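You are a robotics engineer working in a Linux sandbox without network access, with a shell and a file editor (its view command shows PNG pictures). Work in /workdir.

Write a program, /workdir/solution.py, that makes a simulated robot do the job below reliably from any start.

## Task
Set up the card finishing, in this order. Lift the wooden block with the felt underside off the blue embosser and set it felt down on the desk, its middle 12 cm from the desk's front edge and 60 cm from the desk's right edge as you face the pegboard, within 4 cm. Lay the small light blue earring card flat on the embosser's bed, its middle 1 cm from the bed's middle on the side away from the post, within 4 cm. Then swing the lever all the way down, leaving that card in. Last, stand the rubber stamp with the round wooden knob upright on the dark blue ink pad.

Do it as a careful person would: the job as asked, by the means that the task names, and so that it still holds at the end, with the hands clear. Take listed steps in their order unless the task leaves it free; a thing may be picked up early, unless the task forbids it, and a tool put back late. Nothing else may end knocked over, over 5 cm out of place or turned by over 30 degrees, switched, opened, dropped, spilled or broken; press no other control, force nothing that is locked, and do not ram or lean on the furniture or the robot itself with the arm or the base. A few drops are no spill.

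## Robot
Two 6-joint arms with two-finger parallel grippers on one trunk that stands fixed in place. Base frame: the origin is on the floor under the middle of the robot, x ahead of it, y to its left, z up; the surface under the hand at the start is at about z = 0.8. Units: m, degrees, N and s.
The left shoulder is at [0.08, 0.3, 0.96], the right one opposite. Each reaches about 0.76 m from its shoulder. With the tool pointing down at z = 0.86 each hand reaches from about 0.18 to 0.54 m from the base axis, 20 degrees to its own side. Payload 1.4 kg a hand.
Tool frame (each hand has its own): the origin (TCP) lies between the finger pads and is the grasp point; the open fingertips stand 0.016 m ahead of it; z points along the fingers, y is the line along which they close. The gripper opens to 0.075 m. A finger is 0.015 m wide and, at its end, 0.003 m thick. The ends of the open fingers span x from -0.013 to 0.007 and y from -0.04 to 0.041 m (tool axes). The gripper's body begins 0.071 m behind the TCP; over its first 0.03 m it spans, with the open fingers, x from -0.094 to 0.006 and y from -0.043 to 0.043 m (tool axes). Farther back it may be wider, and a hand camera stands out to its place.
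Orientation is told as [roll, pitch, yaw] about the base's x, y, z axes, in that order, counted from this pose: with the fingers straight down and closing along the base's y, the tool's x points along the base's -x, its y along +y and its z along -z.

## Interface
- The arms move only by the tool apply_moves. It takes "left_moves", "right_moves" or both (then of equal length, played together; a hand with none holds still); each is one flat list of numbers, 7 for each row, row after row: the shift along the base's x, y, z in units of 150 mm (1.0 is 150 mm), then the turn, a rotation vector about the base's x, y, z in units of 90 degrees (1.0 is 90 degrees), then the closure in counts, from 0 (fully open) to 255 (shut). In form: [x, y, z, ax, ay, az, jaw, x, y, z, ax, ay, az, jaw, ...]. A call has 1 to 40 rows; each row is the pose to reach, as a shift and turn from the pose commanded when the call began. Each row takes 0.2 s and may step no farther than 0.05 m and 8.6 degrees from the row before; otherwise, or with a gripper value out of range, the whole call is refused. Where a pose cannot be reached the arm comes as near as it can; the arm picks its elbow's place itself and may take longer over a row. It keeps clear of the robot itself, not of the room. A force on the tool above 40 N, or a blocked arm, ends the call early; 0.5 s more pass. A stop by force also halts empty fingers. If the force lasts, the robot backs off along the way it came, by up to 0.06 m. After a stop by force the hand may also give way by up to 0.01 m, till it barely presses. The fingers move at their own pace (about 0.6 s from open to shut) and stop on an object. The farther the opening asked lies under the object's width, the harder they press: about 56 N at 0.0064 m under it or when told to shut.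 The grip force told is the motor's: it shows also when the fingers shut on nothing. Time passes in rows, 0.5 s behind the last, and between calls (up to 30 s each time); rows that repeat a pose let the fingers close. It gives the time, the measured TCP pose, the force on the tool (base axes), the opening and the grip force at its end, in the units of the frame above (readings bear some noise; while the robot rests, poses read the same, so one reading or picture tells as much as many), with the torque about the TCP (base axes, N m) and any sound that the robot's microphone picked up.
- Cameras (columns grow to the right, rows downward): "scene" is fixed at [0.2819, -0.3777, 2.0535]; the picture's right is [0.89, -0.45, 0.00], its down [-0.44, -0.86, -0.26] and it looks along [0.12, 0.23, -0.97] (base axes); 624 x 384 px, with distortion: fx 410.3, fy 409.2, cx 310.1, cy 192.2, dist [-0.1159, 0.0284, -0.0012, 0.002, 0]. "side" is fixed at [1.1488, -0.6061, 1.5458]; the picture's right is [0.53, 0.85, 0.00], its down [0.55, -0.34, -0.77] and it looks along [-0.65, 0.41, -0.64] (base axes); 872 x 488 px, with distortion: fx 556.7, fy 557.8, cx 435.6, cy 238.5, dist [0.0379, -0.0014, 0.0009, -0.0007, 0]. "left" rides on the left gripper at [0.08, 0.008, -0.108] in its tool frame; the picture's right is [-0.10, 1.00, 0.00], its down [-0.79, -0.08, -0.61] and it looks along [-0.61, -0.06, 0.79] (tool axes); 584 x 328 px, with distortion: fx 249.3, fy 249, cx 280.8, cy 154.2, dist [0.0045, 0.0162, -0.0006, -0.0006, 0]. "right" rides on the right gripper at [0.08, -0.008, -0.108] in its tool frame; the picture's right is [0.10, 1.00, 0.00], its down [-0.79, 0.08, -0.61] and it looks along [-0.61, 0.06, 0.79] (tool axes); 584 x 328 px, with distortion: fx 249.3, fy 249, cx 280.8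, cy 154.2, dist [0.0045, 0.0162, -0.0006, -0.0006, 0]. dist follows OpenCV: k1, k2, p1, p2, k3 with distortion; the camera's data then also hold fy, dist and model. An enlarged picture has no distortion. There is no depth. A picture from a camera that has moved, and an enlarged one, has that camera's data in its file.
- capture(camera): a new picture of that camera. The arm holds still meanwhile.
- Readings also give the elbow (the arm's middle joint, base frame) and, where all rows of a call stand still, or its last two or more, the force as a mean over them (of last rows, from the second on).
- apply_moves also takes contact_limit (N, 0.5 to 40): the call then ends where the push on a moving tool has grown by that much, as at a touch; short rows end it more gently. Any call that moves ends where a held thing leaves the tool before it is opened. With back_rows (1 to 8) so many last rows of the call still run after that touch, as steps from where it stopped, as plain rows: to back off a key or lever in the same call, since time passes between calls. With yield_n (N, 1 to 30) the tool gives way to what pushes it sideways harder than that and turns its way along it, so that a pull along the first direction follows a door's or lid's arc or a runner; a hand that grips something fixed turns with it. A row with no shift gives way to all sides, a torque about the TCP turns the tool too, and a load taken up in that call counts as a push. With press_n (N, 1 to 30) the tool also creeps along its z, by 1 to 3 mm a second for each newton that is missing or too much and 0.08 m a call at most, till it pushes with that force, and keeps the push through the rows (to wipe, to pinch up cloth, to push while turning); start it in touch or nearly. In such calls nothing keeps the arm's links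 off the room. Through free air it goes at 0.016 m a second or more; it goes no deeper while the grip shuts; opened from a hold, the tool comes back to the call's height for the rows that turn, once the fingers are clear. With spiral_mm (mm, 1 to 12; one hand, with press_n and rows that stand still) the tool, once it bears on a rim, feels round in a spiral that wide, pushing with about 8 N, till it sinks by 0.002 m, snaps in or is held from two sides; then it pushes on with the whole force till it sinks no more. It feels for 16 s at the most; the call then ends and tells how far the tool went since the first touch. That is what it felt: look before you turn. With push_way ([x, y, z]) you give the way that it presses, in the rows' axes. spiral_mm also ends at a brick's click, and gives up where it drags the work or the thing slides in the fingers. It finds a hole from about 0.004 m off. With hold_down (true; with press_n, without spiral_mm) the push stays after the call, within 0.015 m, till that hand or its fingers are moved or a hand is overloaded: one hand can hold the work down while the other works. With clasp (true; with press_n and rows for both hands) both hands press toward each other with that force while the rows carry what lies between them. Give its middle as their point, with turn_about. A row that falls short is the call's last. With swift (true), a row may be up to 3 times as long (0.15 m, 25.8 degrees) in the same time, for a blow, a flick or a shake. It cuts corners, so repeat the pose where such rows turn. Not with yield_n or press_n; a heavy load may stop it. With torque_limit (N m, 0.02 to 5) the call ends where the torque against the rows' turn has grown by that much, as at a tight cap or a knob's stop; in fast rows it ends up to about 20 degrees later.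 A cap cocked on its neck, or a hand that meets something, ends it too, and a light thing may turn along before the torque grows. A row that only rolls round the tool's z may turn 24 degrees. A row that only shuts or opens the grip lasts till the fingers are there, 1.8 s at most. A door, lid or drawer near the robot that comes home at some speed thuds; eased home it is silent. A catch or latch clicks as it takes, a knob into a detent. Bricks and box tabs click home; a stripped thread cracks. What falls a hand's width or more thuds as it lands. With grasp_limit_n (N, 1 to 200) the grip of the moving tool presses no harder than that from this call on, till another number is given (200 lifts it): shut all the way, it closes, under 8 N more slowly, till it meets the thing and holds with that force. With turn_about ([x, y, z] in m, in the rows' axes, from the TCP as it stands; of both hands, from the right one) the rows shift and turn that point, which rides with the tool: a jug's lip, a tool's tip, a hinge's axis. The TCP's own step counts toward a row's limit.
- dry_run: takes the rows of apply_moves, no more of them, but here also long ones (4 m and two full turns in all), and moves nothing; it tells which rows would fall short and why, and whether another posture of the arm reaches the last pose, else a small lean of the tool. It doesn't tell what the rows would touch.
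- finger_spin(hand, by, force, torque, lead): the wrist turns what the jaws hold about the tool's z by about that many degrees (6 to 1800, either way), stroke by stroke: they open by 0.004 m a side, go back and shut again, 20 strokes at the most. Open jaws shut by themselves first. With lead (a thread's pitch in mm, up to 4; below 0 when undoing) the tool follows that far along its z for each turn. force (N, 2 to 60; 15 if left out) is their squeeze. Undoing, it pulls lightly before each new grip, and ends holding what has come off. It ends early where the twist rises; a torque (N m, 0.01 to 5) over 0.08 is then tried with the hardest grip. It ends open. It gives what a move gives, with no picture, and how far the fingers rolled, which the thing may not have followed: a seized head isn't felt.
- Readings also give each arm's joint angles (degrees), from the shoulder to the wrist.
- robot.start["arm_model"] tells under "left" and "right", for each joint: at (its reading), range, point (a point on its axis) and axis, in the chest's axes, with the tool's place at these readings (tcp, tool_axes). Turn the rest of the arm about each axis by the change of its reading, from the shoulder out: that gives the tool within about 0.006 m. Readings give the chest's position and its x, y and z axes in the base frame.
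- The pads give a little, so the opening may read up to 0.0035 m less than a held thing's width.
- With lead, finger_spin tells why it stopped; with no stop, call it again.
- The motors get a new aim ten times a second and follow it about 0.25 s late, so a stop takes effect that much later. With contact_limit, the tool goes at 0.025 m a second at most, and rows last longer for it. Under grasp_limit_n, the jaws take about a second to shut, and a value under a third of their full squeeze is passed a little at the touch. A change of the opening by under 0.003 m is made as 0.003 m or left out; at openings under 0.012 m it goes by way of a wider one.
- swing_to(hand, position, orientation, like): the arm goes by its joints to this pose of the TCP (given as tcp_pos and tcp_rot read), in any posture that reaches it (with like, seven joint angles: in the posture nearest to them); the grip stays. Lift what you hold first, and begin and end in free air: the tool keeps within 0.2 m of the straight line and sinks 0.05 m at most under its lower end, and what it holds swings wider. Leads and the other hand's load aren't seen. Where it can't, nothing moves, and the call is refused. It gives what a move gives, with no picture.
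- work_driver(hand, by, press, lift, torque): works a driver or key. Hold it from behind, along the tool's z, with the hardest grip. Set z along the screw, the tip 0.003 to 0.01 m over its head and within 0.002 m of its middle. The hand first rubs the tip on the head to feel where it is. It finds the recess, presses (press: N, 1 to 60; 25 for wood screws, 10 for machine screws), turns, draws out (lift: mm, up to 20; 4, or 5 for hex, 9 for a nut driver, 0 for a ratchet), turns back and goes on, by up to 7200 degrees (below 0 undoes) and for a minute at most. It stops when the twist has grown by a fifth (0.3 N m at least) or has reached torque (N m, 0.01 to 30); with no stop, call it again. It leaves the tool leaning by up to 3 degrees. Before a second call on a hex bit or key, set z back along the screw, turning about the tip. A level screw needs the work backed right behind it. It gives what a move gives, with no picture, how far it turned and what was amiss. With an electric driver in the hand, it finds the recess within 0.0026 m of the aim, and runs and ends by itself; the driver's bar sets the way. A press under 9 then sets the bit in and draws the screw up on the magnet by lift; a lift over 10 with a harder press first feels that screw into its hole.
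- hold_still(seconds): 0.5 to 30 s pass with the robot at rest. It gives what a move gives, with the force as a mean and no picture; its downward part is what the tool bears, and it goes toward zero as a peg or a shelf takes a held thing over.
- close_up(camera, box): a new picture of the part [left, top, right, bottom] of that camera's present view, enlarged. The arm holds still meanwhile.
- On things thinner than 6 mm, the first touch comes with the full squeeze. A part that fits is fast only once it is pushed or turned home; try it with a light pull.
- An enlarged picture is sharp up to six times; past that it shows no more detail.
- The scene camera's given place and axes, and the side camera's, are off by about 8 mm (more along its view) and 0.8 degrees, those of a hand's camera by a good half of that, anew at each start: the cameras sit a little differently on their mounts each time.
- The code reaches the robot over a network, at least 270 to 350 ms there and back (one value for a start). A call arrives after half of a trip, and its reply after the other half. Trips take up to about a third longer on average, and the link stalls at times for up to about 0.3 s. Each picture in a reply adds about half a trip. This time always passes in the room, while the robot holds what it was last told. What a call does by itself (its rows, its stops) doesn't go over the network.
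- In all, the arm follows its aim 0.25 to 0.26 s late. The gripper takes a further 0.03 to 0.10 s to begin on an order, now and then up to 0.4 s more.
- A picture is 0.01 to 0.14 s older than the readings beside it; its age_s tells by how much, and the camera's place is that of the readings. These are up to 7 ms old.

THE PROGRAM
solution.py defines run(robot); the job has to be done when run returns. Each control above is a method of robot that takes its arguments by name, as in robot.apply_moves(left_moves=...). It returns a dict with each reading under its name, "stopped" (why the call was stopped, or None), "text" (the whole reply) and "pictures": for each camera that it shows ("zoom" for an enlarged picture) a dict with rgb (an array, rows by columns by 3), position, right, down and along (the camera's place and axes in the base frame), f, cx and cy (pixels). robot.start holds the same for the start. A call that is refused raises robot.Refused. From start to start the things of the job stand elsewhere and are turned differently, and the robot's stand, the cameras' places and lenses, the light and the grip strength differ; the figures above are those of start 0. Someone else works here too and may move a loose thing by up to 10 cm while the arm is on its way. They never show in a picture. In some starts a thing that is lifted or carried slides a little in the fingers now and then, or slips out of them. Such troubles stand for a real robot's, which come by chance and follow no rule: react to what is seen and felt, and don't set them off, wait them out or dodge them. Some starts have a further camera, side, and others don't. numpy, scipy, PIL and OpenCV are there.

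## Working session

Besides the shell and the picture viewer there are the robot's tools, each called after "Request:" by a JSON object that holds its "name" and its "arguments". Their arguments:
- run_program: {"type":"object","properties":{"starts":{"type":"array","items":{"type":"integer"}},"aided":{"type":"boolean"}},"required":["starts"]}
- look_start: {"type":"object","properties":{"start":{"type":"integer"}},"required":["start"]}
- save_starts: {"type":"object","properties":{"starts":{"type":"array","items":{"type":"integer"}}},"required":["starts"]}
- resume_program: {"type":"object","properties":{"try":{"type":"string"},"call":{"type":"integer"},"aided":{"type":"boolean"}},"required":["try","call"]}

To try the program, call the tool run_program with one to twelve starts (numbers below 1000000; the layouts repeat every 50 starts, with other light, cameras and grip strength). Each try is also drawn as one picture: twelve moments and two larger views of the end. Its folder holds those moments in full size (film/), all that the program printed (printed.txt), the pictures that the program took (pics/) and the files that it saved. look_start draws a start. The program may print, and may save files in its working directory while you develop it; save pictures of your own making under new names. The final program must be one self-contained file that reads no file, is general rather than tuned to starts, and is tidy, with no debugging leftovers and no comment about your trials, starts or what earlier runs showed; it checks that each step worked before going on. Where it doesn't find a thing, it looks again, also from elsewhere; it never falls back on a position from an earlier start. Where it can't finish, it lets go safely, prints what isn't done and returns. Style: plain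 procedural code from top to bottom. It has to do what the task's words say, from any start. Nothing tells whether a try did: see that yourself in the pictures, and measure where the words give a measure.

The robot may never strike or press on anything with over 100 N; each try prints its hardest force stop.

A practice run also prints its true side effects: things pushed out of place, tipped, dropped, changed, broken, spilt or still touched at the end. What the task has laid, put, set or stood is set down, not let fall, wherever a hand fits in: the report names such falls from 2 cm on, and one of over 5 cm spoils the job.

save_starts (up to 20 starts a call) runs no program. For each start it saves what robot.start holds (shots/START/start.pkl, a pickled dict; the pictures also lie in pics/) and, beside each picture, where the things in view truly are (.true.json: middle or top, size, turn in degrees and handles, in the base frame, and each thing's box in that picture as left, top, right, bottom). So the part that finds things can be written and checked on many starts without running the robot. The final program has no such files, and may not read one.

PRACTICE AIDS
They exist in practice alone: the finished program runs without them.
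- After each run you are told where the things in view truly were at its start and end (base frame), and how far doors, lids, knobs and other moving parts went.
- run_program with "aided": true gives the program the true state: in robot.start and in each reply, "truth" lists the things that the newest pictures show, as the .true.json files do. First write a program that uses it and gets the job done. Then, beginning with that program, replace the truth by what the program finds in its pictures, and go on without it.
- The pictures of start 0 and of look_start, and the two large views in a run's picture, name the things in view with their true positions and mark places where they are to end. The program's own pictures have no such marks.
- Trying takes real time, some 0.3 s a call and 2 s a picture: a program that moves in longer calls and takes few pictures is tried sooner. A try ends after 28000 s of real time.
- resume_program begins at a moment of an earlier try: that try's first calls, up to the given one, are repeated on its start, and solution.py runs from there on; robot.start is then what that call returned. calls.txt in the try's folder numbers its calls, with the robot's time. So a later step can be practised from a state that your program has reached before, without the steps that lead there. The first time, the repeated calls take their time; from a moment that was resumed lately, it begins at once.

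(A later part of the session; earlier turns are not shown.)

```bash
cd /workdir && sed -n 1,400p src/d_task.py
```

```text
# ---------------------------------------------------------------- finding things

def capture(camera):
    return read_colours(call('capture', camera=camera)['pictures'][camera], camera)


def enlarged(picture, point):
    """A new picture of the part round a point. It is exposed for that part, so less of it is washed out."""
    half = np.array([110, 62])
    middle = np.clip(project(picture, point), half, np.array(picture['rgb'].shape[1::-1]) - half)
    reply = call('close_up', camera=picture['camera'], box=[int(v) for v in (*(middle - half), *(middle + half))])
    return read_colours(reply['pictures']['zoom'], picture['camera'])


def front_x(y):
    point, way = world['front']
    return point[0] + (y - point[1]) * way[0] / way[1]


def read_layout():
    """Finds the things in the fixed camera's last picture."""
    picture = dict(world['scene'], position=world['scene']['position'] + world['shift'])
    middle = np.array([front_x(0) + 0.19, 0, DESK_Z])
    world['embosser'] = locate(picture, 'embosser', middle, (0.16, 0.4))
    world['block'] = world['embosser'] and locate(picture, 'block', placed(world['embosser'], BED_Z * UP), 0.08)
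    if not world['block'] or box_distance(world['block']['at'], ['embosser']) > 0.005:
        world['block'] = locate(picture, 'block', middle - [0, 0.25, 0], (0.17, 0.22))
    world['pad'] = locate(unhidden(picture, 'pad'), 'pad', middle, (0.19, 0.55))
    world['stamp'] = locate(unhidden(picture, 'stamp'), 'stamp', middle + [0, 0.2, 0], (0.17, 0.3))
    world['card'] = locate(unhidden(picture, 'card'), 'card', middle - [0.02, 0.25, 0], (0.18, 0.45))


def seek(name):
    """Looks for a thing with the hands' cameras if the fixed one has missed it; gives it or None."""
    for hand, y in (('right', -0.12), ('left', 0.2), ('right', -0.45)):
        if not world[name]:
            travel(hand, np.array([front_x(y), y, DESK_Z + 0.22]), down(0, 3))
            middle = np.array([front_x(y) + 0.16, y, DESK_Z])
            world[name] = locate(unhidden(capture(hand), name), name, middle, (0.16, 0.22))
            park(hand)
    return world[name]


def overview():
    """A picture of the fixed camera with the arms out of the way."""
    for hand in ('left', 'right'):
        park(hand)
    world['scene'] = capture('scene')
    return world['scene']


def survey(*needed):
    """Looks over the desk and makes sure of the needed things."""
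    overview()
    read_layout()
    for name in needed:
        seek(name)
        known(name)


def known(name):
    if not world.get(name):
        raise RuntimeError(f'no sight of the {name}' + (' edge' if name in ('front', 'right') else ''))
    return world[name]


def look(hand, name, reach=0.12, height_doubt=0.008):
    """Finds a thing with the hand's camera, near where it was last seen; gives it and the picture."""
    near = known(name)['at']
    for _ in range(3):      # the exposure varies from picture to picture
        picture = capture(hand)
        found = locate(unhidden(picture, name), name, near, reach, height_doubt)
        if name == 'embosser' and not (found and found['agree'] > 0.68):
            found = locate_tilted(picture, name, near) or found
        if name == 'card' and not (found and found['agree'] > 0.9):
            found = best_of([found, locate(unhidden(enlarged(picture, near), name), name, near, reach, height_doubt)])
        if found:
            break
    world[name] = found
    return known(name), picture


def unmoved(name):
    """Whether the fixed camera shows a thing where it stood after it was put in its place."""
    return name in stood and apart(world[name]['at'], stood[name]) < 0.01


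def look_at_embosser():
    post = known('embosser')['at'] + [-0.07, -0.08, 0.1]
    rot = choose('right', [post], [down(50, lean) for lean in (15, 25, 35)], OPEN, OBSTACLES, 0.05)
    travel('right', post - 0.05 * rot[:, 2], rot)
    grip('right', OPEN)
    return look('right', 'embosser')


def close_in(hand, name, grasp_pose, back=0.08):
    """Looks at a thing from behind its grasp pose till the hand stands in line with it; gives that pose."""
    thing = known(name)
    position, rot = grasp_pose(thing)
    travel(hand, position - back * rot[:, 2], rot)
    for attempt in range(4):
        before, thing = thing, look(hand, name)[0]
        shift, twist = thing['at'] - before['at'], half_turn(thing['yaw'] - before['yaw'])
        if attempt and apart(thing['at'], before['at']) < 0.012 and abs(twist) < 8:
            return position + shift, turn([0, 0, twist]) @ rot
        position, rot = grasp_pose(thing)
        here = pose(hand)[0]
        if np.linalg.norm(np.cross(position - here, rot[:, 2])) > 0.025:
            rise(hand, here[2] + 0.03)
            travel(hand, position - back * rot[:, 2], rot)
        else:
            move(hand, position - 0.6 * back * rot[:, 2], rot)
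    raise RuntimeError(f'the {name} does not hold still')


def look_round():
    """Finds the desk's edges, and lines the fixed camera up with the right hand's."""
    hand, world['shift'] = 'right', np.zeros(3)
    picture = overview()
    world['front'] = desk_edge(picture, np.array([0.3, 0.6, DESK_Z]), heading(-90), 1.3, 0.2)
    way = known('front')[1]
    inward = np.cross(UP, way)
    right = desk_edge(picture, np.array([front_x(-0.85) + 0.02, -0.85, DESK_Z]), inward, 0.35, 0.3)
    survey('embosser')
    seen = world['embosser']['at']
    shift = (look_at_embosser()[0]['at'] - seen) * [1, 1, 0]
    if np.linalg.norm(shift) > 0.06:
        raise RuntimeError('the embosser has been moved')
    world['shift'], world['front'] = shift, (world['front'][0] + shift, way)
    world['right'] = right and (right[0] + shift, right[1])
    read_layout()

    # From before the desk, the fixed camera takes the lower rim of the top for its edge.
    y = world['embosser']['at'][1] - 0.3
    for inside in (0.085, 0.12):
        travel(hand, np.array([front_x(y) + inside, y, DESK_Z + 0.06]), down(-90))
        edge = desk_edge(capture(hand), np.array([front_x(y + 0.06), y + 0.06, DESK_Z]), way, 0.16, 0.05)
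        if edge:
            break
    if edge and (edge[0] - world['front'][0]) @ inward > 0.008:
        world['front'] = edge[0], way
    for y in (-0.6, -0.68):
        if not world['right']:
            travel(hand, np.array([front_x(y) + 0.03, y, DESK_Z + 0.2]), down(-50, 10))
            world['right'] = desk_edge(capture(hand), np.array([front_x(y) + 0.02, -0.88, DESK_Z]), inward, 0.3, 0.2)
    known('right')


def take(hand, name, position, rot, width):
    """Grasps a thing and notes where it can be put back."""
    move(hand, position, rot, step=0.01, within=0.004)
    grip(hand, 0, force=30)
    if not holds(hand, width):
        raise RuntimeError(f'the fingers missed the {name}')
    origin[hand] = pose(hand)


def release(hand, opening):
    origin.pop(hand, None)
    grip(hand, opening)


# ---------------------------------------------------------------- the block

def block_goal():
    """12 cm from the desk's front edge and 60 cm from its right edge."""
    point, way = world['front']
    return point + way * (way @ (world['right'][0] - point) - 0.6) + 0.12 * np.cross(UP, way)


def block_grasp(block):
    yaw = half_turn(block['yaw'] - 60) + 60
    level = DESK_Z + BED_Z * (box_distance(at_height(block['at'], DESK_Z + 0.005), ['embosser']) < 0.005)
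    for flip, lean in itertools.product((0, -180), (45, 50, 55, 30, 15, 0)):
        rot = down(yaw + flip, lean)
        offset = 0.027 * UP + 0.007 * rot[:, 0] * [1, 1, 0]
        if fits('right', [at_height(block['at'], level) + offset], rot, 0.065, ['embosser', 'stamp']):
            return block['at'] + offset, rot
    raise RuntimeError('no way to get the hand to the block')


def carry_block(position, rot):
    hand, goal = 'right', block_goal()
    take(hand, 'block', position, rot, 0.039)
    stood.pop('block', None)
    offset = pose(hand)[0] - world['block']['at']
    twist = next((twist for twist in (0, 30, -30, 60, -60, 90, -90)
                  if solve(hand, goal + offset, turn([0, 0, twist]) @ rot)[1] > 5), 0)
    target, target_rot = goal + turn([0, 0, twist]) @ offset, turn([0, 0, twist]) @ rot
    lifted = at_height(pose(hand)[0], target[2] + 0.036)
    move(hand, lifted, rot, step=0.008, within=0.005)
    via = way_round(lifted, target, ['pad', 'stamp'], 0.055)
    move(hand, at_height(via, lifted[2]), target_rot, step=0.02)
    move(hand, target + 0.024 * UP, target_rot, step=0.015, within=0.005)
    set_down(hand, target, target_rot)
    release(hand, 0.065)


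def block_in_place():
    if apart(world['block']['at'], block_goal()) < 0.025:
        stood.setdefault('block', world['block']['at'])
    return unmoved('block')


def move_block():
    survey('embosser', 'block')
    if block_in_place():
        return
    if world['card'] and apart(world['card']['at'], block_goal()) < 0.075:
        slide_card_near_edge()
        survey('embosser', 'block')
    from_afar = world['block']['at']
    grip('right', 0.065)
    position, rot = close_in('right', 'block', block_grasp)
    if apart(world['block']['at'], block_goal()) < 0.012:      # seen from close by, it is there after all
        stood['block'] = from_afar
    else:
        carry_block(position, rot)
    survey('block')
    if not block_in_place():
        raise RuntimeError('the block is not at its place')


# ---------------------------------------------------------------- the card

PINCH_Y = -0.6      # beside the robot, where the right hand has room in front of the desk


def pad_on(point, rot):
    """The TCP that brings the lowest spot of the shut fingertips to a point."""
    return point - rot @ (TIP + [0.002, 0, 0])


def drag(hand, point, shift, rot, within):
    """Presses the shut fingertips lightly on a point of the card and draws it along."""
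    press = dict(hold=0, press_n=3, push_way=[0, 0, -1])
    move(hand, pad_on(point, rot) + 0.008 * UP, rot, step=0.012, within=0.004)
    start_aim = aim[hand][0]
    try:
        play(hand, [aim[hand]] * 8, **press)
        start = fingertip(hand)
        if abs(start[2] - point[2]) > 0.015:
            raise RuntimeError('the fingertips did not land on the card')
        for gain in (1, 0.7, 0.7, 0.7, 0.7, 0.7, 0.7):
            left = (start + shift - fingertip(hand)) * [1, 1, 0]
            if np.linalg.norm(left) < within:
                break
            play(hand, line(hand, aim[hand][0] + gain * left, aim[hand][1], 0.015), **press)
        slack = start_aim + (fingertip(hand) - start) * [1, 1, 0]
        play(hand, line(hand, slack + 0.006 * UP, aim[hand][1], 0.015), hold=0)
    finally:
        play(hand, line(hand, aim[hand][0] + 0.07 * UP, aim[hand][1], 0.02), hold=0)
        reset_aim(hand)


def fingertip(hand):
    position, rot = pose(hand)
    return position + rot @ TIP


def slide_card_near_edge():
    """The card is too thin to be picked off the desk, so it is first slid to the front edge."""
    hand = 'right'
    grip(hand, 0)
    for _ in range(14):
        card = known('card')['at']
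        goal = np.array([front_x(PINCH_Y) + 0.05, PINCH_Y, card[2]])
        leg = way_round(card, goal, OBSTACLES, 0.055) - card
        longest = 0.08 if apart(card, shoulder(hand)) > 0.53 else 0.25      # far out, the hand has to lean low
        ahead = card + leg * longest / max(np.linalg.norm(leg), longest)
        stations = np.linspace(card, ahead, 4) + 0.016 * UP
        yaws = (0, -30, 30, 60, 90) if card[1] > -0.4 else (-45, 0)
        orientations = [down(yaw, lean) for yaw in yaws for lean in range(0, 50, 8)]
        try:
            rot = choose(hand, stations, orientations, 0, OBSTACLES)
        except RuntimeError:
            rot = choose(hand, stations[[0, -1]], orientations, 0, ['embosser', 'stamp'])
        travel(hand, pad_on(card, rot) - 0.06 * rot[:, 2], rot)
        seen = look(hand, 'card')[0]['at']
        if abs(seen[1] - goal[1]) < 0.025 and seen[0] < goal[0] + 0.025:
            return
        if apart(seen, card) < 0.03 and in_reach(hand, seen + 0.016 * UP, rot):
            shift = ahead - at_height(seen, ahead[2])
            drag(hand, seen - 0.006 * shift / np.linalg.norm(shift), shift, rot, 0.012)
            world['card']['at'] = seen + shift
    raise RuntimeError('the card does not follow the fingers')


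def get_card_ready():
    """Slides the card aside while the desk is still clear of the block."""
    survey('embosser', 'card')
    slide_card_near_edge()


def slide_card_over_edge():
    """Slides the card till a part of it juts out; gives how far inside the edge its middle lies."""
    lean = world['view lean'] = 20 - world.get('view lean', 20)      # each new attempt views it past another glare
    hand, rot = 'right', down(-90, lean)
    grip(hand, 0)
    for _ in range(6):
        near = known('card')['at']
        travel(hand, np.array([front_x(near[1]) + 0.08, near[1] + 0.02, DESK_Z]) - 0.08 * rot[:, 2], rot)
        card, picture = look(hand, 'card')
        if abs(card['at'][1] - PINCH_Y) > 0.045:
            raise RuntimeError('the card has been moved')
        behind = np.array([front_x(card['at'][1]), card['at'][1] + 0.09, card['at'][2]])
        edge = desk_edge(without(levelled(picture, card['tilt']), 'card'), behind, heading(-90), 0.22, 0.04)
        if edge is None:
            raise RuntimeError("the desk's edge is not in sight")
        inward = np.cross(UP, edge[1])
        inside = (card['at'] - edge[0]) @ inward
        extent = ((placed(card, SHAPES['card'][0][1]) - card['at']) @ inward).max()
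        wanted = np.clip(extent - 0.019, 0.006, 0.011)
        if inside < wanted + 0.0035:
            return inside
        shift = -inward * (inside - wanted if inside < 0.06 else inside - 0.035)
        drag(hand, card['at'] + 0.009 * inward, shift, rot, 0.002)
        card['at'] = card['at'] + shift
    raise RuntimeError('the card does not come over the edge')


def pinch_card(inside):
    """Takes the jutting part by its faces; gives the card's corners in the tool frame."""
    hand = 'right'
    yaw = np.interp(front_x(PINCH_Y), (0.24, 0.34), (0, 10))      # keeps the wrist within its range
    rot = sideways(yaw, 12)
    grip(hand, 0.036)
    travel(hand, known('card')['at'] + [-0.04, 0, 0.11], rot)
    for height in (0.075, None):
        card, picture = look(hand, 'card', 0.07, 0.02)
        corners = placed(card, SHAPES['card'][0][1])
        jut = np.maximum(card['at'][0] - inside - corners[:, 0], 0) + 1e-6
        target = card['at'] + [-inside - 0.017, 0, 0.006]
        target[1] = np.average(corners[:, 1], weights=jut)
        if height:
            rot = turn([*np.clip(card['tilt'], -7, 7), 0]) @ rot
            move(hand, target + [-0.015, 0, height], rot)
    move(hand, target + [-0.04, 0, 0.045], rot)
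    move(hand, target - 0.035 * heading(yaw), rot, step=0.012, within=0.004)
    move(hand, target, rot, step=0.006, within=0.003)
    grip(hand, 0, force=20)
    for _ in range(3):
        if now[hand + '_finger_gap'] > 0.004:                     # a fingertip has caught on the desk
            move(hand, pose(hand)[0] - 0.002 * heading(yaw), rot, step=0.002)
    origin[hand] = target + [0.075, 0, 0.012], sideways(yaw, 40)
    held = (corners - at_height(pose(hand)[0], card['at'][2])) @ sideways(yaw, 0)
    move(hand, target + [0.005, 0, 0.018], rot, step=0.006)
    move(hand, target + [0.06, 0, 0.035], sideways(yaw, 25), step=0.012)
    return held


def put_card_on_bed(held):
    hand, dip = 'right', 30
    length = held[:, 2].max()
    spot = placed(world['embosser'], CARD_SPOT)
    carry_z = DESK_Z + 0.028 + length * np.sin(np.radians(45))
    block = known('block')['at']
    move(hand, np.array([front_x(PINCH_Y) + 0.14, PINCH_Y + 0.04, carry_z]), sideways(-5, 45), step=0.02)
    move(hand, np.array([block[0] + 0.07, block[1] - 0.05, carry_z]), sideways(15, 45), step=0.025)
    yaw = world['embosser']['yaw'] + 42
    move(hand, at_height(spot + [-0.035, -0.09, 0], carry_z + 0.005), sideways(yaw, 38), step=0.02)
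    embosser, _ = look(hand, 'embosser')
    level = turn([*embosser['tilt'], 0])
    flat = held.mean(axis=0) @ sideways(yaw, 0).T
    far_end = placed(embosser, CARD_SPOT) - flat + length * heading(yaw)
    rot = sideways(yaw, dip)
    target = far_end - length * rot[:, 2]
    move(hand, target - 0.03 * heading(yaw) + 0.012 * UP, level @ rot, step=0.012)
    move(hand, target + 0.008 * UP, level @ rot, step=0.008, within=0.004)
    move(hand, target - 0.002 * UP, level @ rot, step=0.004)
    release(hand, 0.022)
    tip = fingertip(hand)
    steep = level @ sideways(yaw, 55)
    move(hand, tip - 0.028 * heading(yaw) + 0.003 * UP - steep @ TIP, steep, step=0.004)
    world['card'] = dict(at=placed(embosser, CARD_SPOT), yaw=0)
    rise(hand, DESK_Z + 0.11)


def see_card_on_bed():
    """Gives the card if it lies on the bed, and notes whether it is in, at its spot."""
    embosser, picture = look_at_embosser()
    card = card_on_plate(picture, embosser) or card_on_plate(enlarged(picture, embosser['at']), embosser)
    world['card in'] = card and apart(card['at'], placed(embosser, CARD_SPOT)) < 0.033
    return card


def nudge_card(card):
    """Slides the card on the bed toward its spot, with whichever hand gets past the post."""
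    seen = world['embosser']['at']
    shift = (placed(world['embosser'], CARD_SPOT) - card['at']) * [1, 1, 0]
    shift *= 1 - 0.008 / np.linalg.norm(shift)
    point = card['at'] - [0.005, 0, 0]
    stations = [at_height(station, DESK_Z + BED_Z + 0.016) for station in (point, point + shift)]
    for dip, (hand, side), yaw in itertools.product((50, 40), (('right', 1), ('left', -1)), (40, 20, 0)):
        rot = sideways(side * yaw, dip, side)
        if fits(hand, stations, rot, 0, OBSTACLES, 0.06):
            break
    else:
        raise RuntimeError('no way to get a hand to the card')
    park('left' if hand == 'right' else 'right')
```

```bash
cd /workdir && sed -n 400,800p src/d_task.py
```

```text
    park('left' if hand == 'right' else 'right')
    grip(hand, 0)
    travel(hand, pad_on(point, rot) - 0.06 * rot[:, 2], rot)
    drag(hand, point + look(hand, 'embosser', 0.03)[0]['at'] - seen, shift, rot, 0.005)
    park('left')


def card_on_bed():
    """Whether the card is on the bed; if it lies well off its spot there, it is first slid to it."""
    for _ in range(4):
        card = see_card_on_bed()
        if not card or world['card in']:
            return bool(card)
        nudge_card(card)
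    raise RuntimeError('the card does not come to its spot on the bed')


def lay_card():
    survey('embosser', 'block')
    if (world.get('card lifted') or not world['card']) and card_on_bed():
        return
    seek('card')
    slide_card_near_edge()
    move_block()      # in case it has been shifted
    seek('card')
    inside = slide_card_over_edge()
    world['card lifted'] = True
    put_card_on_bed(pinch_card(inside))
    if not card_on_bed():
        raise RuntimeError('the card is not on the bed')


# ---------------------------------------------------------------- the lever

INWARD = 0.002       # the aim lies on the post's side of the ridge, where a miss doesn't slide off the lever
ASTRIDE = 0.008      # the opening with which the fingertips sit astride the handle's ridge
DOWN = 40.5          # the least angle that the readings give for the lever at its stop
SAG = 0.00022        # by how many metres a newton the readings overrate a push downward


def over_handle(hand, tip, yaw, angle):
    """The orientation for pushing on the lever at this angle: the fingers close along it.

    The hand leans as little as it can across the handle's ridge; while the
    load is still light, it gains reach by leaning along the ridge instead.
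    """
    side = np.sign(shoulder(hand)[1])
    cant = np.interp(angle, (0, 30), (18, -3))
    roll = min(90, side * (bearing(hand, tip + [0, 0.047 * side, 0]) - yaw) + 108 + 0.35 * cant)
    for lean in range(0, 45):
        rot = turn([0, 0, yaw]) @ turn([0, -lean, 0]) @ turn([-side * cant, 0, 0]) @ down(side * roll)
        angles, room = solve(hand, tip + 0.008 * UP - rot @ TIP, rot)
        if room > 0 and angles[3] > 30:
            return rot
    raise RuntimeError('the lever is out of reach')


def pushing(hand, tip, rot, force):
    """The pose to command, so far beyond the real one that the soft joints push with this force."""
    angles = solve(hand, tip - rot @ TIP, rot)[0]
    _, _, axes, points = chain(hand, angles)
    return chain(hand, angles + np.degrees(np.cross(axes, tip - points) @ force / STIFFNESS))[:2]


def reach_handle(hand, inward):
    """Brings the fingertips down astride the handle's ridge, by so much nearer to the post."""
    ridge = placed(world['embosser'], RIDGE)
    rot = over_handle(hand, ridge + 0.04 * UP, world['embosser']['yaw'], 0)
    travel(hand, ridge + 0.04 * UP - rot @ TIP, rot)
    for height in (0.02, 0.012, -0.005):
        embosser, _ = look(hand, 'embosser', 0.12 if height > 0.015 else 0.02)
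        ridge = placed(embosser, RIDGE + [inward, 0, 0])
        rot = over_handle(hand, ridge + max(height, 0.012) * UP, embosser['yaw'], 0)
        move(hand, ridge + height * UP - rot @ TIP, rot, step=0.008, within=0.002 if height > 0 else None)


def stroke(hand, arm, *legs):
    """Pushes on the lever at the end of an arm from its pivot, through legs from one force and angle to another.

    Gives the angle reached, and how far the fingertips have slid outward along the arm.
    """
    yaw = world['embosser']['yaw']
    pivot, axis = placed(world['embosser'], PIVOT), heading(yaw - 90)
    path = []
    for force, angle in np.vstack([np.linspace(*leg) for leg in legs]):
        tip = pivot + turn(angle * axis) @ arm
        way = turn(np.interp(angle, (0, 30), (-4, 1)) * axis) @ -UP
        path.append(pushing(hand, tip, over_handle(hand, tip, yaw, angle), force * way))
    play(hand, line(hand, *path[0], 0.012) + path[1:], hold=1)
    offset = fingertip(hand) + SAG * force * UP - pivot
    offset -= (offset - arm) @ axis * axis
    return (np.degrees(np.arctan2(np.cross(arm, offset) @ axis, arm @ offset)),
            np.linalg.norm(offset) - np.linalg.norm(arm))


def seat_fingers(hand):
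    """Wedges the fingertips lightly on the ridge; gives the arm from the lever's pivot to them."""
    inward = INWARD
    for _ in range(5):
        reach_handle(hand, inward)
        embosser = world['embosser']
        pivot, ridge = placed(embosser, PIVOT), placed(embosser, RIDGE)
        angle, _ = stroke(hand, fingertip(hand) - pivot, [(2, 0), (8, 0), 7])
        arm, wedged = fingertip(hand) + SAG * 8 * UP - pivot, now[hand + '_gripper_force'] > 0.8
        beyond = (fingertip(hand) - ridge) @ heading(embosser['yaw'])
        with contextlib.suppress(RuntimeError):      # ease off, or the robot takes the handle for a held thing
            stroke(hand, arm, [(4, 0), (-1, 0), 3])
        if wedged and angle < 8:
            return arm
        inward += -0.003 if beyond > 0 else 0.003
        leave_lever(hand)
    raise RuntimeError('the fingertips find no seat on the handle')


def press_lever(hand, arm):
    """Swings the lever in one stroke, pushes harder till it gives no more, and lets it come back."""
    angle, slid = stroke(hand, arm, [(1, 0), (15, 0), 7], [(16, 0), (26, 45), 27], [(26, 45), (26, 45), 2])
    before, force = 0, 26
    while np.linalg.norm(now[hand + '_contact_force']) < 29:      # from a harder push the robot backs off by itself
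        if angle > 56 or slid < -0.035 or now[hand + '_contact_force'][2] < 10:
            raise RuntimeError('the fingertips slid off the handle')
        if angle < before + 0.7 and angle > DOWN or force > 35:
            stroke(hand, arm, [(force, 45), (21, 45), 6], [(21, 44), (12, 0), 24], [(10, 0), (-3, 0), 6])
            break
        try:
            before, (angle, slid) = angle, stroke(hand, arm, [(force, 45), (force + 2.5, 45), 3])
        except RuntimeError as stop:
            if 'blocked' in str(stop):                            # the arm has given all it has
                break
            raise
        force += 2.5
    if angle < DOWN:
        raise RuntimeError('the lever does not go all the way down')


def leave_lever(hand):
    clear = placed(world['embosser'], RIDGE)[2] + 0.05
    reset_aim(hand)
    with contextlib.suppress(RuntimeError):      # the robot stops once if it took the handle for a held thing
        rise(hand, clear)
    rise(hand, clear)


def swing_lever():
    """Two fingertips astride the handle's ridge push nearly straight down, so the embosser can't slide."""
    if not world['card in']:
        lay_card()
    survey('embosser')
    hand = 'left' if world['embosser']['at'][1] > 0.025 else 'right'
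    grip(hand, ASTRIDE)
    try:
        press_lever(hand, seat_fingers(hand))
    finally:
        leave_lever(hand)
    park('left')
    see_card_on_bed()
    if not world['card in']:
        raise RuntimeError('the card has been shifted')


# ---------------------------------------------------------------- the stamp

KNOB_Z, PAD_Z = 0.062, 0.015
LYING_KNOB = np.array([0.023, 0.0, 0.018])      # in the toppled stamp's own frame
SHALLOW = 0.007      # the lying knob is held so much nearer to the fingertips, which keeps them off the desk


def stamp_has_toppled(hand):
    """Only a close look tells a lying stamp from a standing one."""
    near = at_height(world['stamp']['at'] if world['stamp'] else world['stamp carried'], DESK_Z)
    yaw = bearing(hand, near)
    post = near + 0.13 * UP - 0.06 * heading(yaw)
    travel(hand, post, choose(hand, [post], [down(yaw, lean) for lean in (0, 10, 20, 30)], 0.055, [], 0))
    picture = unhidden(capture(hand), 'stamp')
    standing, lying = (locate(picture, name, near, 0.12) for name in ('stamp', 'toppled stamp'))
    world['stamp'], world['toppled stamp'] = standing, lying
    return lying and lying is best_of([standing, lying])


def toppled_grasp(stamp):
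    """The more the fingers point toward the lying stamp's foot, the less they have to lean once it stands."""
    knob = placed(stamp, LYING_KNOB)
    orientations = [rot for lean in (40, 30, 15, 0, -15, -30)
                    for rot in (down(stamp['yaw'] + 180, lean), down(stamp['yaw'], -lean))]
    rot = choose('left', [knob], orientations, 0.055, ['embosser', 'pad'])
    return knob - SHALLOW * rot[:, 2], rot


def turn_toppled_stamp(hand):
    """Stands the stamp up on the desk; where the wrist can't do that, it turns the knob toward the robot first."""
    position, rot = close_in(hand, 'toppled stamp', toppled_grasp)
    stamp = world['toppled stamp']
    upright = turn(90 * heading(stamp['yaw'] - 90)) @ rot
    side = np.sign(heading(stamp['yaw']) @ heading(bearing(hand, position) + 90))
    ends = [(stamp['at'] + KNOB_Z * UP, turn([0, 0, twist]) @ upright)
            for twist in sorted(range(-120, 121, 30), key=abs)]
    ends += [(placed(dict(stamp, yaw=stamp['yaw'] + twist), LYING_KNOB), turn([0, 0, twist]) @ rot)
             for twist in side * np.array([120, 90, 60, 30])]
    for knob, target_rot in ends:
        target = knob - SHALLOW * target_rot[:, 2]
        if fits(hand, [target], target_rot, 0.055, ['embosser', 'pad']):
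            break
    else:
        raise RuntimeError('no way to turn the toppled stamp')
    take(hand, 'stamp', position, rot, 0.03)
    move(hand, at_height(position, target[2] + 0.03), rot, step=0.01)
    swing(hand, target + 0.03 * UP, target_rot)
    move(hand, target + 0.012 * UP, target_rot, step=0.008, within=0.004)
    set_down(hand, target, target_rot)
    release(hand, 0.055)
    rise(hand, DESK_Z + 0.13)
    world['stamp'] = stamp


def stamp_grasp(stamp):
    """A pose to take the knob in, from which the hand can also line the stamp up with the pad."""
    knob, over_pad = stamp['at'] + KNOB_Z * UP, at_height(known('pad')['at'], DESK_Z + PAD_Z + KNOB_Z)
    twist = half_turn(world['pad']['yaw'] - stamp['yaw'])
    middle = (bearing('left', knob) + bearing('left', over_pad) - twist) / 2
    for lean, change in itertools.product(range(10, 55, 8), (0, 20, -20, 40, -40)):
        rot = down(middle + change, lean)
        if (fits('left', [knob], rot, 0.055, ['embosser'])
                and fits('left', [over_pad], turn([0, 0, twist]) @ rot, 0.055, ['embosser'])):
            return knob, rot
    raise RuntimeError('no way to carry the stamp to the pad')


def see_stamp_and_pad(hand, stamp):
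    """Finds both in one picture, the stamp near where it should be; either may come out as None."""
    picture = capture(hand)
    world['stamp'] = stamp
    return (locate(unhidden(picture, 'stamp'), 'stamp', stamp['at'], 0.03),
            locate(unhidden(picture, 'pad'), 'pad', world['pad']['at'], 0.12))


def stamp_on_pad(hand):
    stamp, pad = see_stamp_and_pad(hand, world['stamp'])
    return stamp and pad and all(np.abs((stamp['at'] - pad['at']) @ turn([0, 0, pad['yaw']]))[:2] < (0.018, 0.014))


def carry_stamp(hand):
    """Brings the held stamp over the pad, upright and in line with it; gives the pose that stands it there."""
    (here, rot), stamp, pad = pose(hand), world['stamp'], world['pad']
    foot, yaw = rot.T @ (stamp['at'] - here), stamp['yaw']
    height = here[2] + 0.013 + PAD_Z * (apart(stamp['at'], pad['at']) > 0.03)
    move(hand, at_height(here, height), rot, step=0.008)
    aside = 0
    for _ in range(6):
        twist = half_turn(pad['yaw'] - yaw)
        if abs(twist) > 70 and solve(hand, at_height(pad['at'], height), turn([0, 0, twist]) @ rot)[1] < 2:
            twist -= 180 * np.sign(twist)
        via = way_round(pose(hand)[0], at_height(pad['at'], height), ['embosser'], 0.04)
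        if apart(via, pad['at']) > 0.05:
            move(hand, via, turn([0, 0, twist / 2]) @ rot, step=0.02)
        rot, yaw = turn([0, 0, twist]) @ rot, yaw + twist
        short = rot @ [0, aside, 0.045]      # from so much short of the pad, the camera sees both its ends
        move(hand, at_height(pad['at'] - short - rot @ foot, height), rot, step=0.02, within=0.004)
        here = pose(hand)[0]
        stamp, seen = see_stamp_and_pad(hand, dict(at=here + rot @ foot, yaw=yaw))
        if not seen and not aside:           # the stamp may hide it
            aside = 0.05 * np.sign(rot[:, 1] @ (world['embosser']['at'] - pad['at']))
            continue
        world['pad'] = seen
        pad = known('pad')
        leaning = False
        if stamp:      # it may have slid in the fingers; a small lean rights itself when they open
            lean = np.r_[pad['tilt'] - stamp['tilt'], 0]
            leaning = (stamp['agree'] > 0.85 and np.linalg.norm(lean) > 10
                       and in_reach(hand, here + short * [1, 1, 0], turn(lean) @ rot))
            rot = turn(lean * leaning) @ rot
            foot, yaw = rot.T @ (stamp['at'] - here), stamp['yaw']
        if apart(here + rot @ foot, pad['at'] - short) < 0.015 and not leaning:
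            return pad['at'] + PAD_Z * UP - rot @ foot, rot
    raise RuntimeError('the stamp does not line up with the pad')


def put_stamp_on_pad(hand, position, rot):
    world['stamp carried'] = (position + world['pad']['at']) / 2      # the middle of its way
    take(hand, 'stamp', position, rot, 0.03)
    target, rot = carry_stamp(hand)
    move(hand, at_height(target, pose(hand)[0][2]), rot, step=0.008, within=0.003)
    set_down(hand, target, rot)
    release(hand, 0.055)
    rise(hand, pose(hand)[0][2] + 0.045)
    world['stamp'] = dict(at=world['pad']['at'] + PAD_Z * UP, yaw=world['pad']['yaw'])


def stand_stamp():
    hand = 'left'
    survey('embosser')
    if world['stamp'] and unmoved('stamp'):
        return
    seek('pad')
    grip(hand, 0.055)
    for _ in range(4):
        if not ('stamp carried' in world and stamp_has_toppled(hand)):
            break
        turn_toppled_stamp(hand)
    seek('stamp')
    position, rot = close_in(hand, 'stamp', stamp_grasp)
    if not (apart(world['stamp']['at'], world['pad']['at']) < 0.04 and stamp_on_pad(hand)):
        put_stamp_on_pad(hand, position, rot)
        if not stamp_on_pad(hand):
            raise RuntimeError('the stamp does not stand on the pad')
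    survey('stamp')
    stood['stamp'] = world['stamp']['at']


# ---------------------------------------------------------------- the job

def let_go():
    """After trouble: puts back what a hand still holds, and takes the hands up."""
    for hand in ('left', 'right'):
        try:
            reset_aim(hand)
            if hand in origin:
                position, rot = origin[hand]
                move(hand, at_height(position, max(position[2], pose(hand)[0][2])), rot, step=0.02)
                set_down(hand, position, rot)
        except (RuntimeError, robot.Refused) as trouble:
            print(f'While letting go: {trouble}')
        try:
            if now[hand + '_finger_gap'] > 0.012 or hand in origin:
                release(hand, min(now[hand + '_finger_gap'] + 0.025, OPEN))
            rise(hand, DESK_Z + 0.13)
        except (RuntimeError, robot.Refused) as trouble:
            print(f'While letting go: {trouble}')


def succeeds(step, attempts):
    for _ in range(attempts):
        try:
            step()
            return True
        except (RuntimeError, robot.Refused) as trouble:
            print(f'{step.__name__}: {trouble}')
            let_go()
    return False


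def set_up(given):
    global robot
    robot = given
    for state in (now, aim, jaw, origin, white, mount, world, stood):
        state.clear()
    now.update(robot.start)
    for hand in ('left', 'right'):
        aim[hand], jaw[hand] = pose(hand), OPEN
    for camera, picture in robot.start['pictures'].items():
        white[camera] = desk_colour(picture['rgb'])
        read_colours(picture, camera)


def run(given):
    set_up(given)
    steps = [(look_round, 'find the things'), (get_card_ready, "slide the card to the desk's edge"),
             (move_block, 'set the block on the desk'), (lay_card, 'lay the card on the bed'),
             (swing_lever, 'swing the lever down'), (stand_stamp, 'stand the stamp on the ink pad'),
             (lay_card, 'make sure of the card'), (move_block, 'make sure of the block'),
             (stand_stamp, 'make sure of the stamp')]
    while steps and succeeds(steps[0][0], 7):
        steps.pop(0)
    succeeds(survey, 2)
    print('Not done: ' + ', '.join(words for _, words in steps) if steps else 'All done.')
```

```bash
cd /workdir && python3 dev/acc.py 059; cat dev/wrap.py; cat dev/acc.py; ls runs/059_start173
```

```text
059_start167  block [-2 0]    goal est [1 1]     seen off [-3 -2]   | card [7 -2]    emb [0 0]    lev 43.5 | stamp [-1 3]    dyaw -2 z 854 t 486
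059_start168  block [-6 -19]  goal est [-5 -19]  seen off [-2 -7]   | card [-7 -27]  emb [0 0]    lev 45.0 | stamp [-3 0]    dyaw 0 z 854 t 580
059_start169  block [-13 -7]  goal est [-9 -1]   seen off [-6 2]    | card [-3 -4]   emb [0 0]    lev 43.8 | stamp [-0 -3]   dyaw 3 z 854 t 467
059_start170  block [14 -9]   goal est [10 -9]   seen off [24 -8]   | card [10 -3]   emb [0 0]    lev 43.4 | stamp [-1 1]    dyaw -1 z 854 t 625
059_start171  block [4 -2]    goal est [5 -12]   seen off [4 16]    | card [2 2]     emb [0 0]    lev 43.6 | stamp [-0 1]    dyaw -4 z 854 t 547
059_start172  block [8 -1]    goal est [2 -9]    seen off [15 -5]   | card [9 5]     emb [0 0]    lev 43.1 | stamp [2 -8]    dyaw 0 z 854 t 545
059_start173  block [8 33]    goal est [8 30]    seen off [4 17]    | card [8 3]     emb [0 0]    lev 43.1 | stamp [-2 0]    dyaw 0 z 854 t 524
059_start174  block [9 9]     goal est [6 6]     seen off [6 18]    | card [4 2]     emb [0 0]    lev 43.5 | stamp [-0 1]    dyaw -6 z 854 t 489
059_start175  block [13 21]   goal est [11 11]   seen off [6 20]    | card [4 2]     emb [18 9]   lev 43.2 | stamp [1 -1]    dyaw -2 z 854 t 501
059_start176  block [-1 12]   goal est [2 11]    seen off [2 10]    | card [-0 -1]   emb [0 0]    lev 43.5 | stamp [3 1]     dyaw -1 z 854 t 510


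# ================= dev wrapper
import functools, pickle, time, traceback, os
np.set_printoptions(precision=4, suppress=True, linewidth=220)
LOG=[]; TR={}; _f=open('log.txt','w'); STATE=[]
def P(*a): print(*a,file=_f,flush=True)
NAMES={'card':'earring card','block':'felt wiping block','pad':'ink pad','stamp':'rubber stamp','embosser':'card embosser'}
def mm(v): return '['+' '.join('%.0f'%(x*1e3) for x in v)+']'
def tru(n):
    t=TR.get(NAMES[n]); return '' if not t else '%s%s y%.0f t%s'%(n,mm(t['centre']),t['yaw'],t.get('tilt'))
_call=call
def call(control,**k):
    o=_call(control,**k); TR.update({t['name']:t for t in o.get('truth') or []})
    LOG.append((control,k,o))
    if o.get('stopped'): P('#%d STOPPED'%(len(LOG)-1),o['stopped'])
    if 'pictures' in o and o['pictures']: k['tag']=CUR[0]; k['mount']=dict(mount); k['world']={a:(dict(b) if isinstance(b,dict) else b) for a,b in world.items() if a!='scene'}
    return o
CUR=['']
def _wrap(name,after,before=None):
    f=globals()[name]
    @functools.wraps(f)
    def g(*a,**k):
        if before: before(*a,**k)
        r=f(*a,**k)
        if after: after(r,*a,**k)
        return r
    globals()[name]=g
def _mv(r,hand,position,rot,*a,**k):
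    p,R=pose(hand); P(' #%d move'%(len(LOG)-1),mm(position),'err',mm(p-position),'%.0f'%np.linalg.norm(turn_vector(R@rot.T)),'*' if k.get('within') else '', tru(HELD[0]) if HELD[0] and now[hand+'_gripper_force']>4 else '')
HELD=['']
def _loc(r,picture,name,near,*a,**k):
    t=TR.get(NAMES[name.split()[-1]]); e=''
    if t and r: e='err '+mm(r['at']-np.r_[t['centre'][:2],t['foot_top_z'][0]])+' yaw %.0f'%half_turn(r['yaw']-t['yaw']-(90 if name in('card','embosser') else 0))
    if picture['camera']!='scene' or not r or r['agree']<.7 or (t and apart(r['at'],t['centre'])>.035): P(' #%d %s sees %s'%(len(LOG)-1,picture['camera'],name),'NONE' if not r else '%s y%.0f tilt %.0f %.0f a%.2f v%.2f %s'%(mm(r['at']),r['yaw'],*r['tilt'],r['agree'],r['visible'],e))
    LOG[-1][1].setdefault('found',[]).append((name,r and dict(r),np.array(near)))
def _step(n):
    def b(*a,**k):
        CUR[0]=n; P('== %s #%d t=%.0f'%(n,len(LOG)-1,now['clock']),*[x for x in a if np.isscalar(x)]); HELD[0]={'move_block':'block','pinch_card':'card','put_card_on_bed':'card','stand_stamp':'stamp','turn_toppled_stamp':'stamp'}.get(n,'')
        STATE.append((n,len(LOG)-1,pickle.dumps(dict(clock=now['clock'],aim=aim,jaw=jaw,origin=origin,stood=stood,white=white,mount=mount,world={a:b for a,b in world.items() if a!='scene'},args=a))))
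    return b
_wrap('move',_mv); _wrap('locate',_loc)
_wrap('grip',lambda r,h,o,*a,**k:P(' #%d grip %.3f ->'%(len(LOG)-1,o),now[h+'_finger_gap'],now[h+'_gripper_force'],tru(HELD[0]) if HELD[0] else ''))
_wrap('drag',lambda r,h,p,s,*a:P(' #%d drag'%(len(LOG)-1),mm(p),mm(s),tru('card')))
_wrap('travel',lambda r,h,p,R:P(' #%d travel'%(len(LOG)-1),h,mm(p),'err',mm(pose(h)[0]-p),'q',np.round(joints(h)).astype(int)))
def levlog(h):
    t=TR.get('embosser lever',{}); return '| #%d true %s %s F %s dq %s g %.1f %.0f'%(len(LOG)-1,t.get('now'),mm(t.get('pivot',[0,0])[:2]),np.round(now[h+'_contact_force']).astype(int),np.round(solve(h,*aim[h])[0]-joints(h)).astype(int)[[3,4,5]],now[h+'_finger_gap']*1e3,now[h+'_gripper_force'])
_wrap('stroke',lambda r,h,*a:P('   push',mm(fingertip(h)),'ang %.1f slid %.1f'%(r[0],r[1]*1e3),levlog(h)))
_wrap('press_lever',lambda r,*a:P('   REACHED',r))
_wrap('card_on_plate',lambda r,p,e:P(' #%d card on plate'%(len(LOG)-1),r and (mm(r['at']-placed(e,CARD_SPOT)),r['yaw']),tru('card'),tru('embosser')))
_print=print
def print(*a,**k):
    _print(*a,**k)
    if 'file' not in k: P('!! #%d'%(len(LOG)-1),*a)
for n in [n for n in ('look_round','get_card_ready','lay_card','card_on_bed','move_block','slide_card_near_edge','slide_card_over_edge','pinch_card','put_card_on_bed','swing_lever','stand_stamp','let_go','nudge_card','turn_toppled_stamp') if n in globals()]: _wrap(n,None,_step(n))
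_run=run
def run(given):
    LOG.append(('start',{},given.start)); TR.update({t['name']:t for t in given.start.get('truth') or []})
    try:
        if 'RESUME' in globals():
            src,n,steps=RESUME; global robot; import glob
            Ds=[pickle.load(open(f,'rb')) for f in glob.glob('/workdir/runs/%s*/state.pkl'%src)]
            C=[(D,pickle.loads(x[2])) for D in Ds for x in D['state'] if x[0]==n]
            D,s=min(C,key=lambda c:abs(c[1].get('clock',0)-given.start['clock']) if 'clock' in c[1] else np.abs(np.subtract(c[1]['world']['embosser']['at'][:2],(TR.get('card embosser') or TR.get('embosser lever'))['centre'][:2])).sum())
            robot=given; now.update(given.start)
            for k in('arm_model','chest position','chest axes'): given.start[k]=D['start'][k]
            for k in('aim','jaw','origin','stood','white','mount','world'): globals()[k].update(s.get(k,{}))
            ARGS=s['args']; exec(steps,globals(),{'ARGS':ARGS})
        elif 'ONLY' in globals():
            set_up(given); exec(ONLY,globals())
        else: _run(given)
    except Exception: P(traceback.format_exc()[-600:]); print('FAILED')
    finally:
        P('END t=%.0f'%now['clock'],*[tru(n) for n in NAMES])
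        pickle.dump(dict(state=STATE,start={k:given.start[k] for k in('arm_model','chest position','chest axes')}),open('state.pkl','wb'))
        for c,k,o in LOG:
            for p in (o.get('pictures') or {}).values(): p['rgb']=cv2.imencode('.png',p['rgb'])[1]
        pickle.dump(LOG,open('log.pkl','wb'))
# end accuracy per run against the truth
exec(open('/workdir/dev/rp.py').read())
import re
for d in sorted(sum([glob.glob('/workdir/runs/%s*'%a) for a in sys.argv[1:]],[])):
    try: L=load(d.split('/')[-1])
    except Exception as e: continue
    T0={t['name']:t for t in L[0][2].get('truth') or []}; T={}
    for n,k,o in L: T.update({t['name']:t for t in o.get('truth') or []})
    if not T0: continue
    T0={**T,**T0}
    top=T0['desk front']['top']; goal=np.array([top[0]-.02,top[1]-.2])
    W=[k['world'] for n,k,o in L if 'world' in k][-1]; world.clear(); world.update(W)
    try: eg=block_goal()[:2]-goal
    except Exception: eg=np.zeros(2)
    fb=[r for n,k,o in L for nm,r,_ in k.get('found',[]) if nm=='block' and r and k.get('camera')=='scene']
    b=np.array(T['felt wiping block']['centre'][:2]); bed=np.array(T['embosser bed']['top'][:2]); c=np.array(T['earring card']['centre'][:2])
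    pad=T['ink pad']; st=T['rubber stamp']; so=(np.r_[np.subtract(st['centre'],pad['centre'])[:2],0])@turn([0,0,pad['yaw']])
    lev=max(t['now'] for n,k,o in L for t in o.get('truth') or [] if t['name']=='embosser lever')
    print(d.split('/')[-1].ljust(13),'block',mm(b-goal).ljust(9),'goal est',mm(eg).ljust(9),'seen off',mm(fb[-1]['at'][:2]-goal-eg).ljust(9),'| card',mm(c-bed+[.01,0]).ljust(9),'emb',mm(bed-T0['embosser bed']['top'][:2]).ljust(8),'lev %.1f'%lev,'| stamp',mm(so[:2]).ljust(9),'dyaw %.0f'%half_turn(st['yaw']-pad['yaw']),'z %.0f'%(st['centre'][2]*1e3),'t %.0f'%[o['clock'] for n,k,o in L if 'clock' in o][-1])
calls.txt
film
film.png
log.pkl
log.txt
pics
printed.txt
solution.py
state.pkl
```

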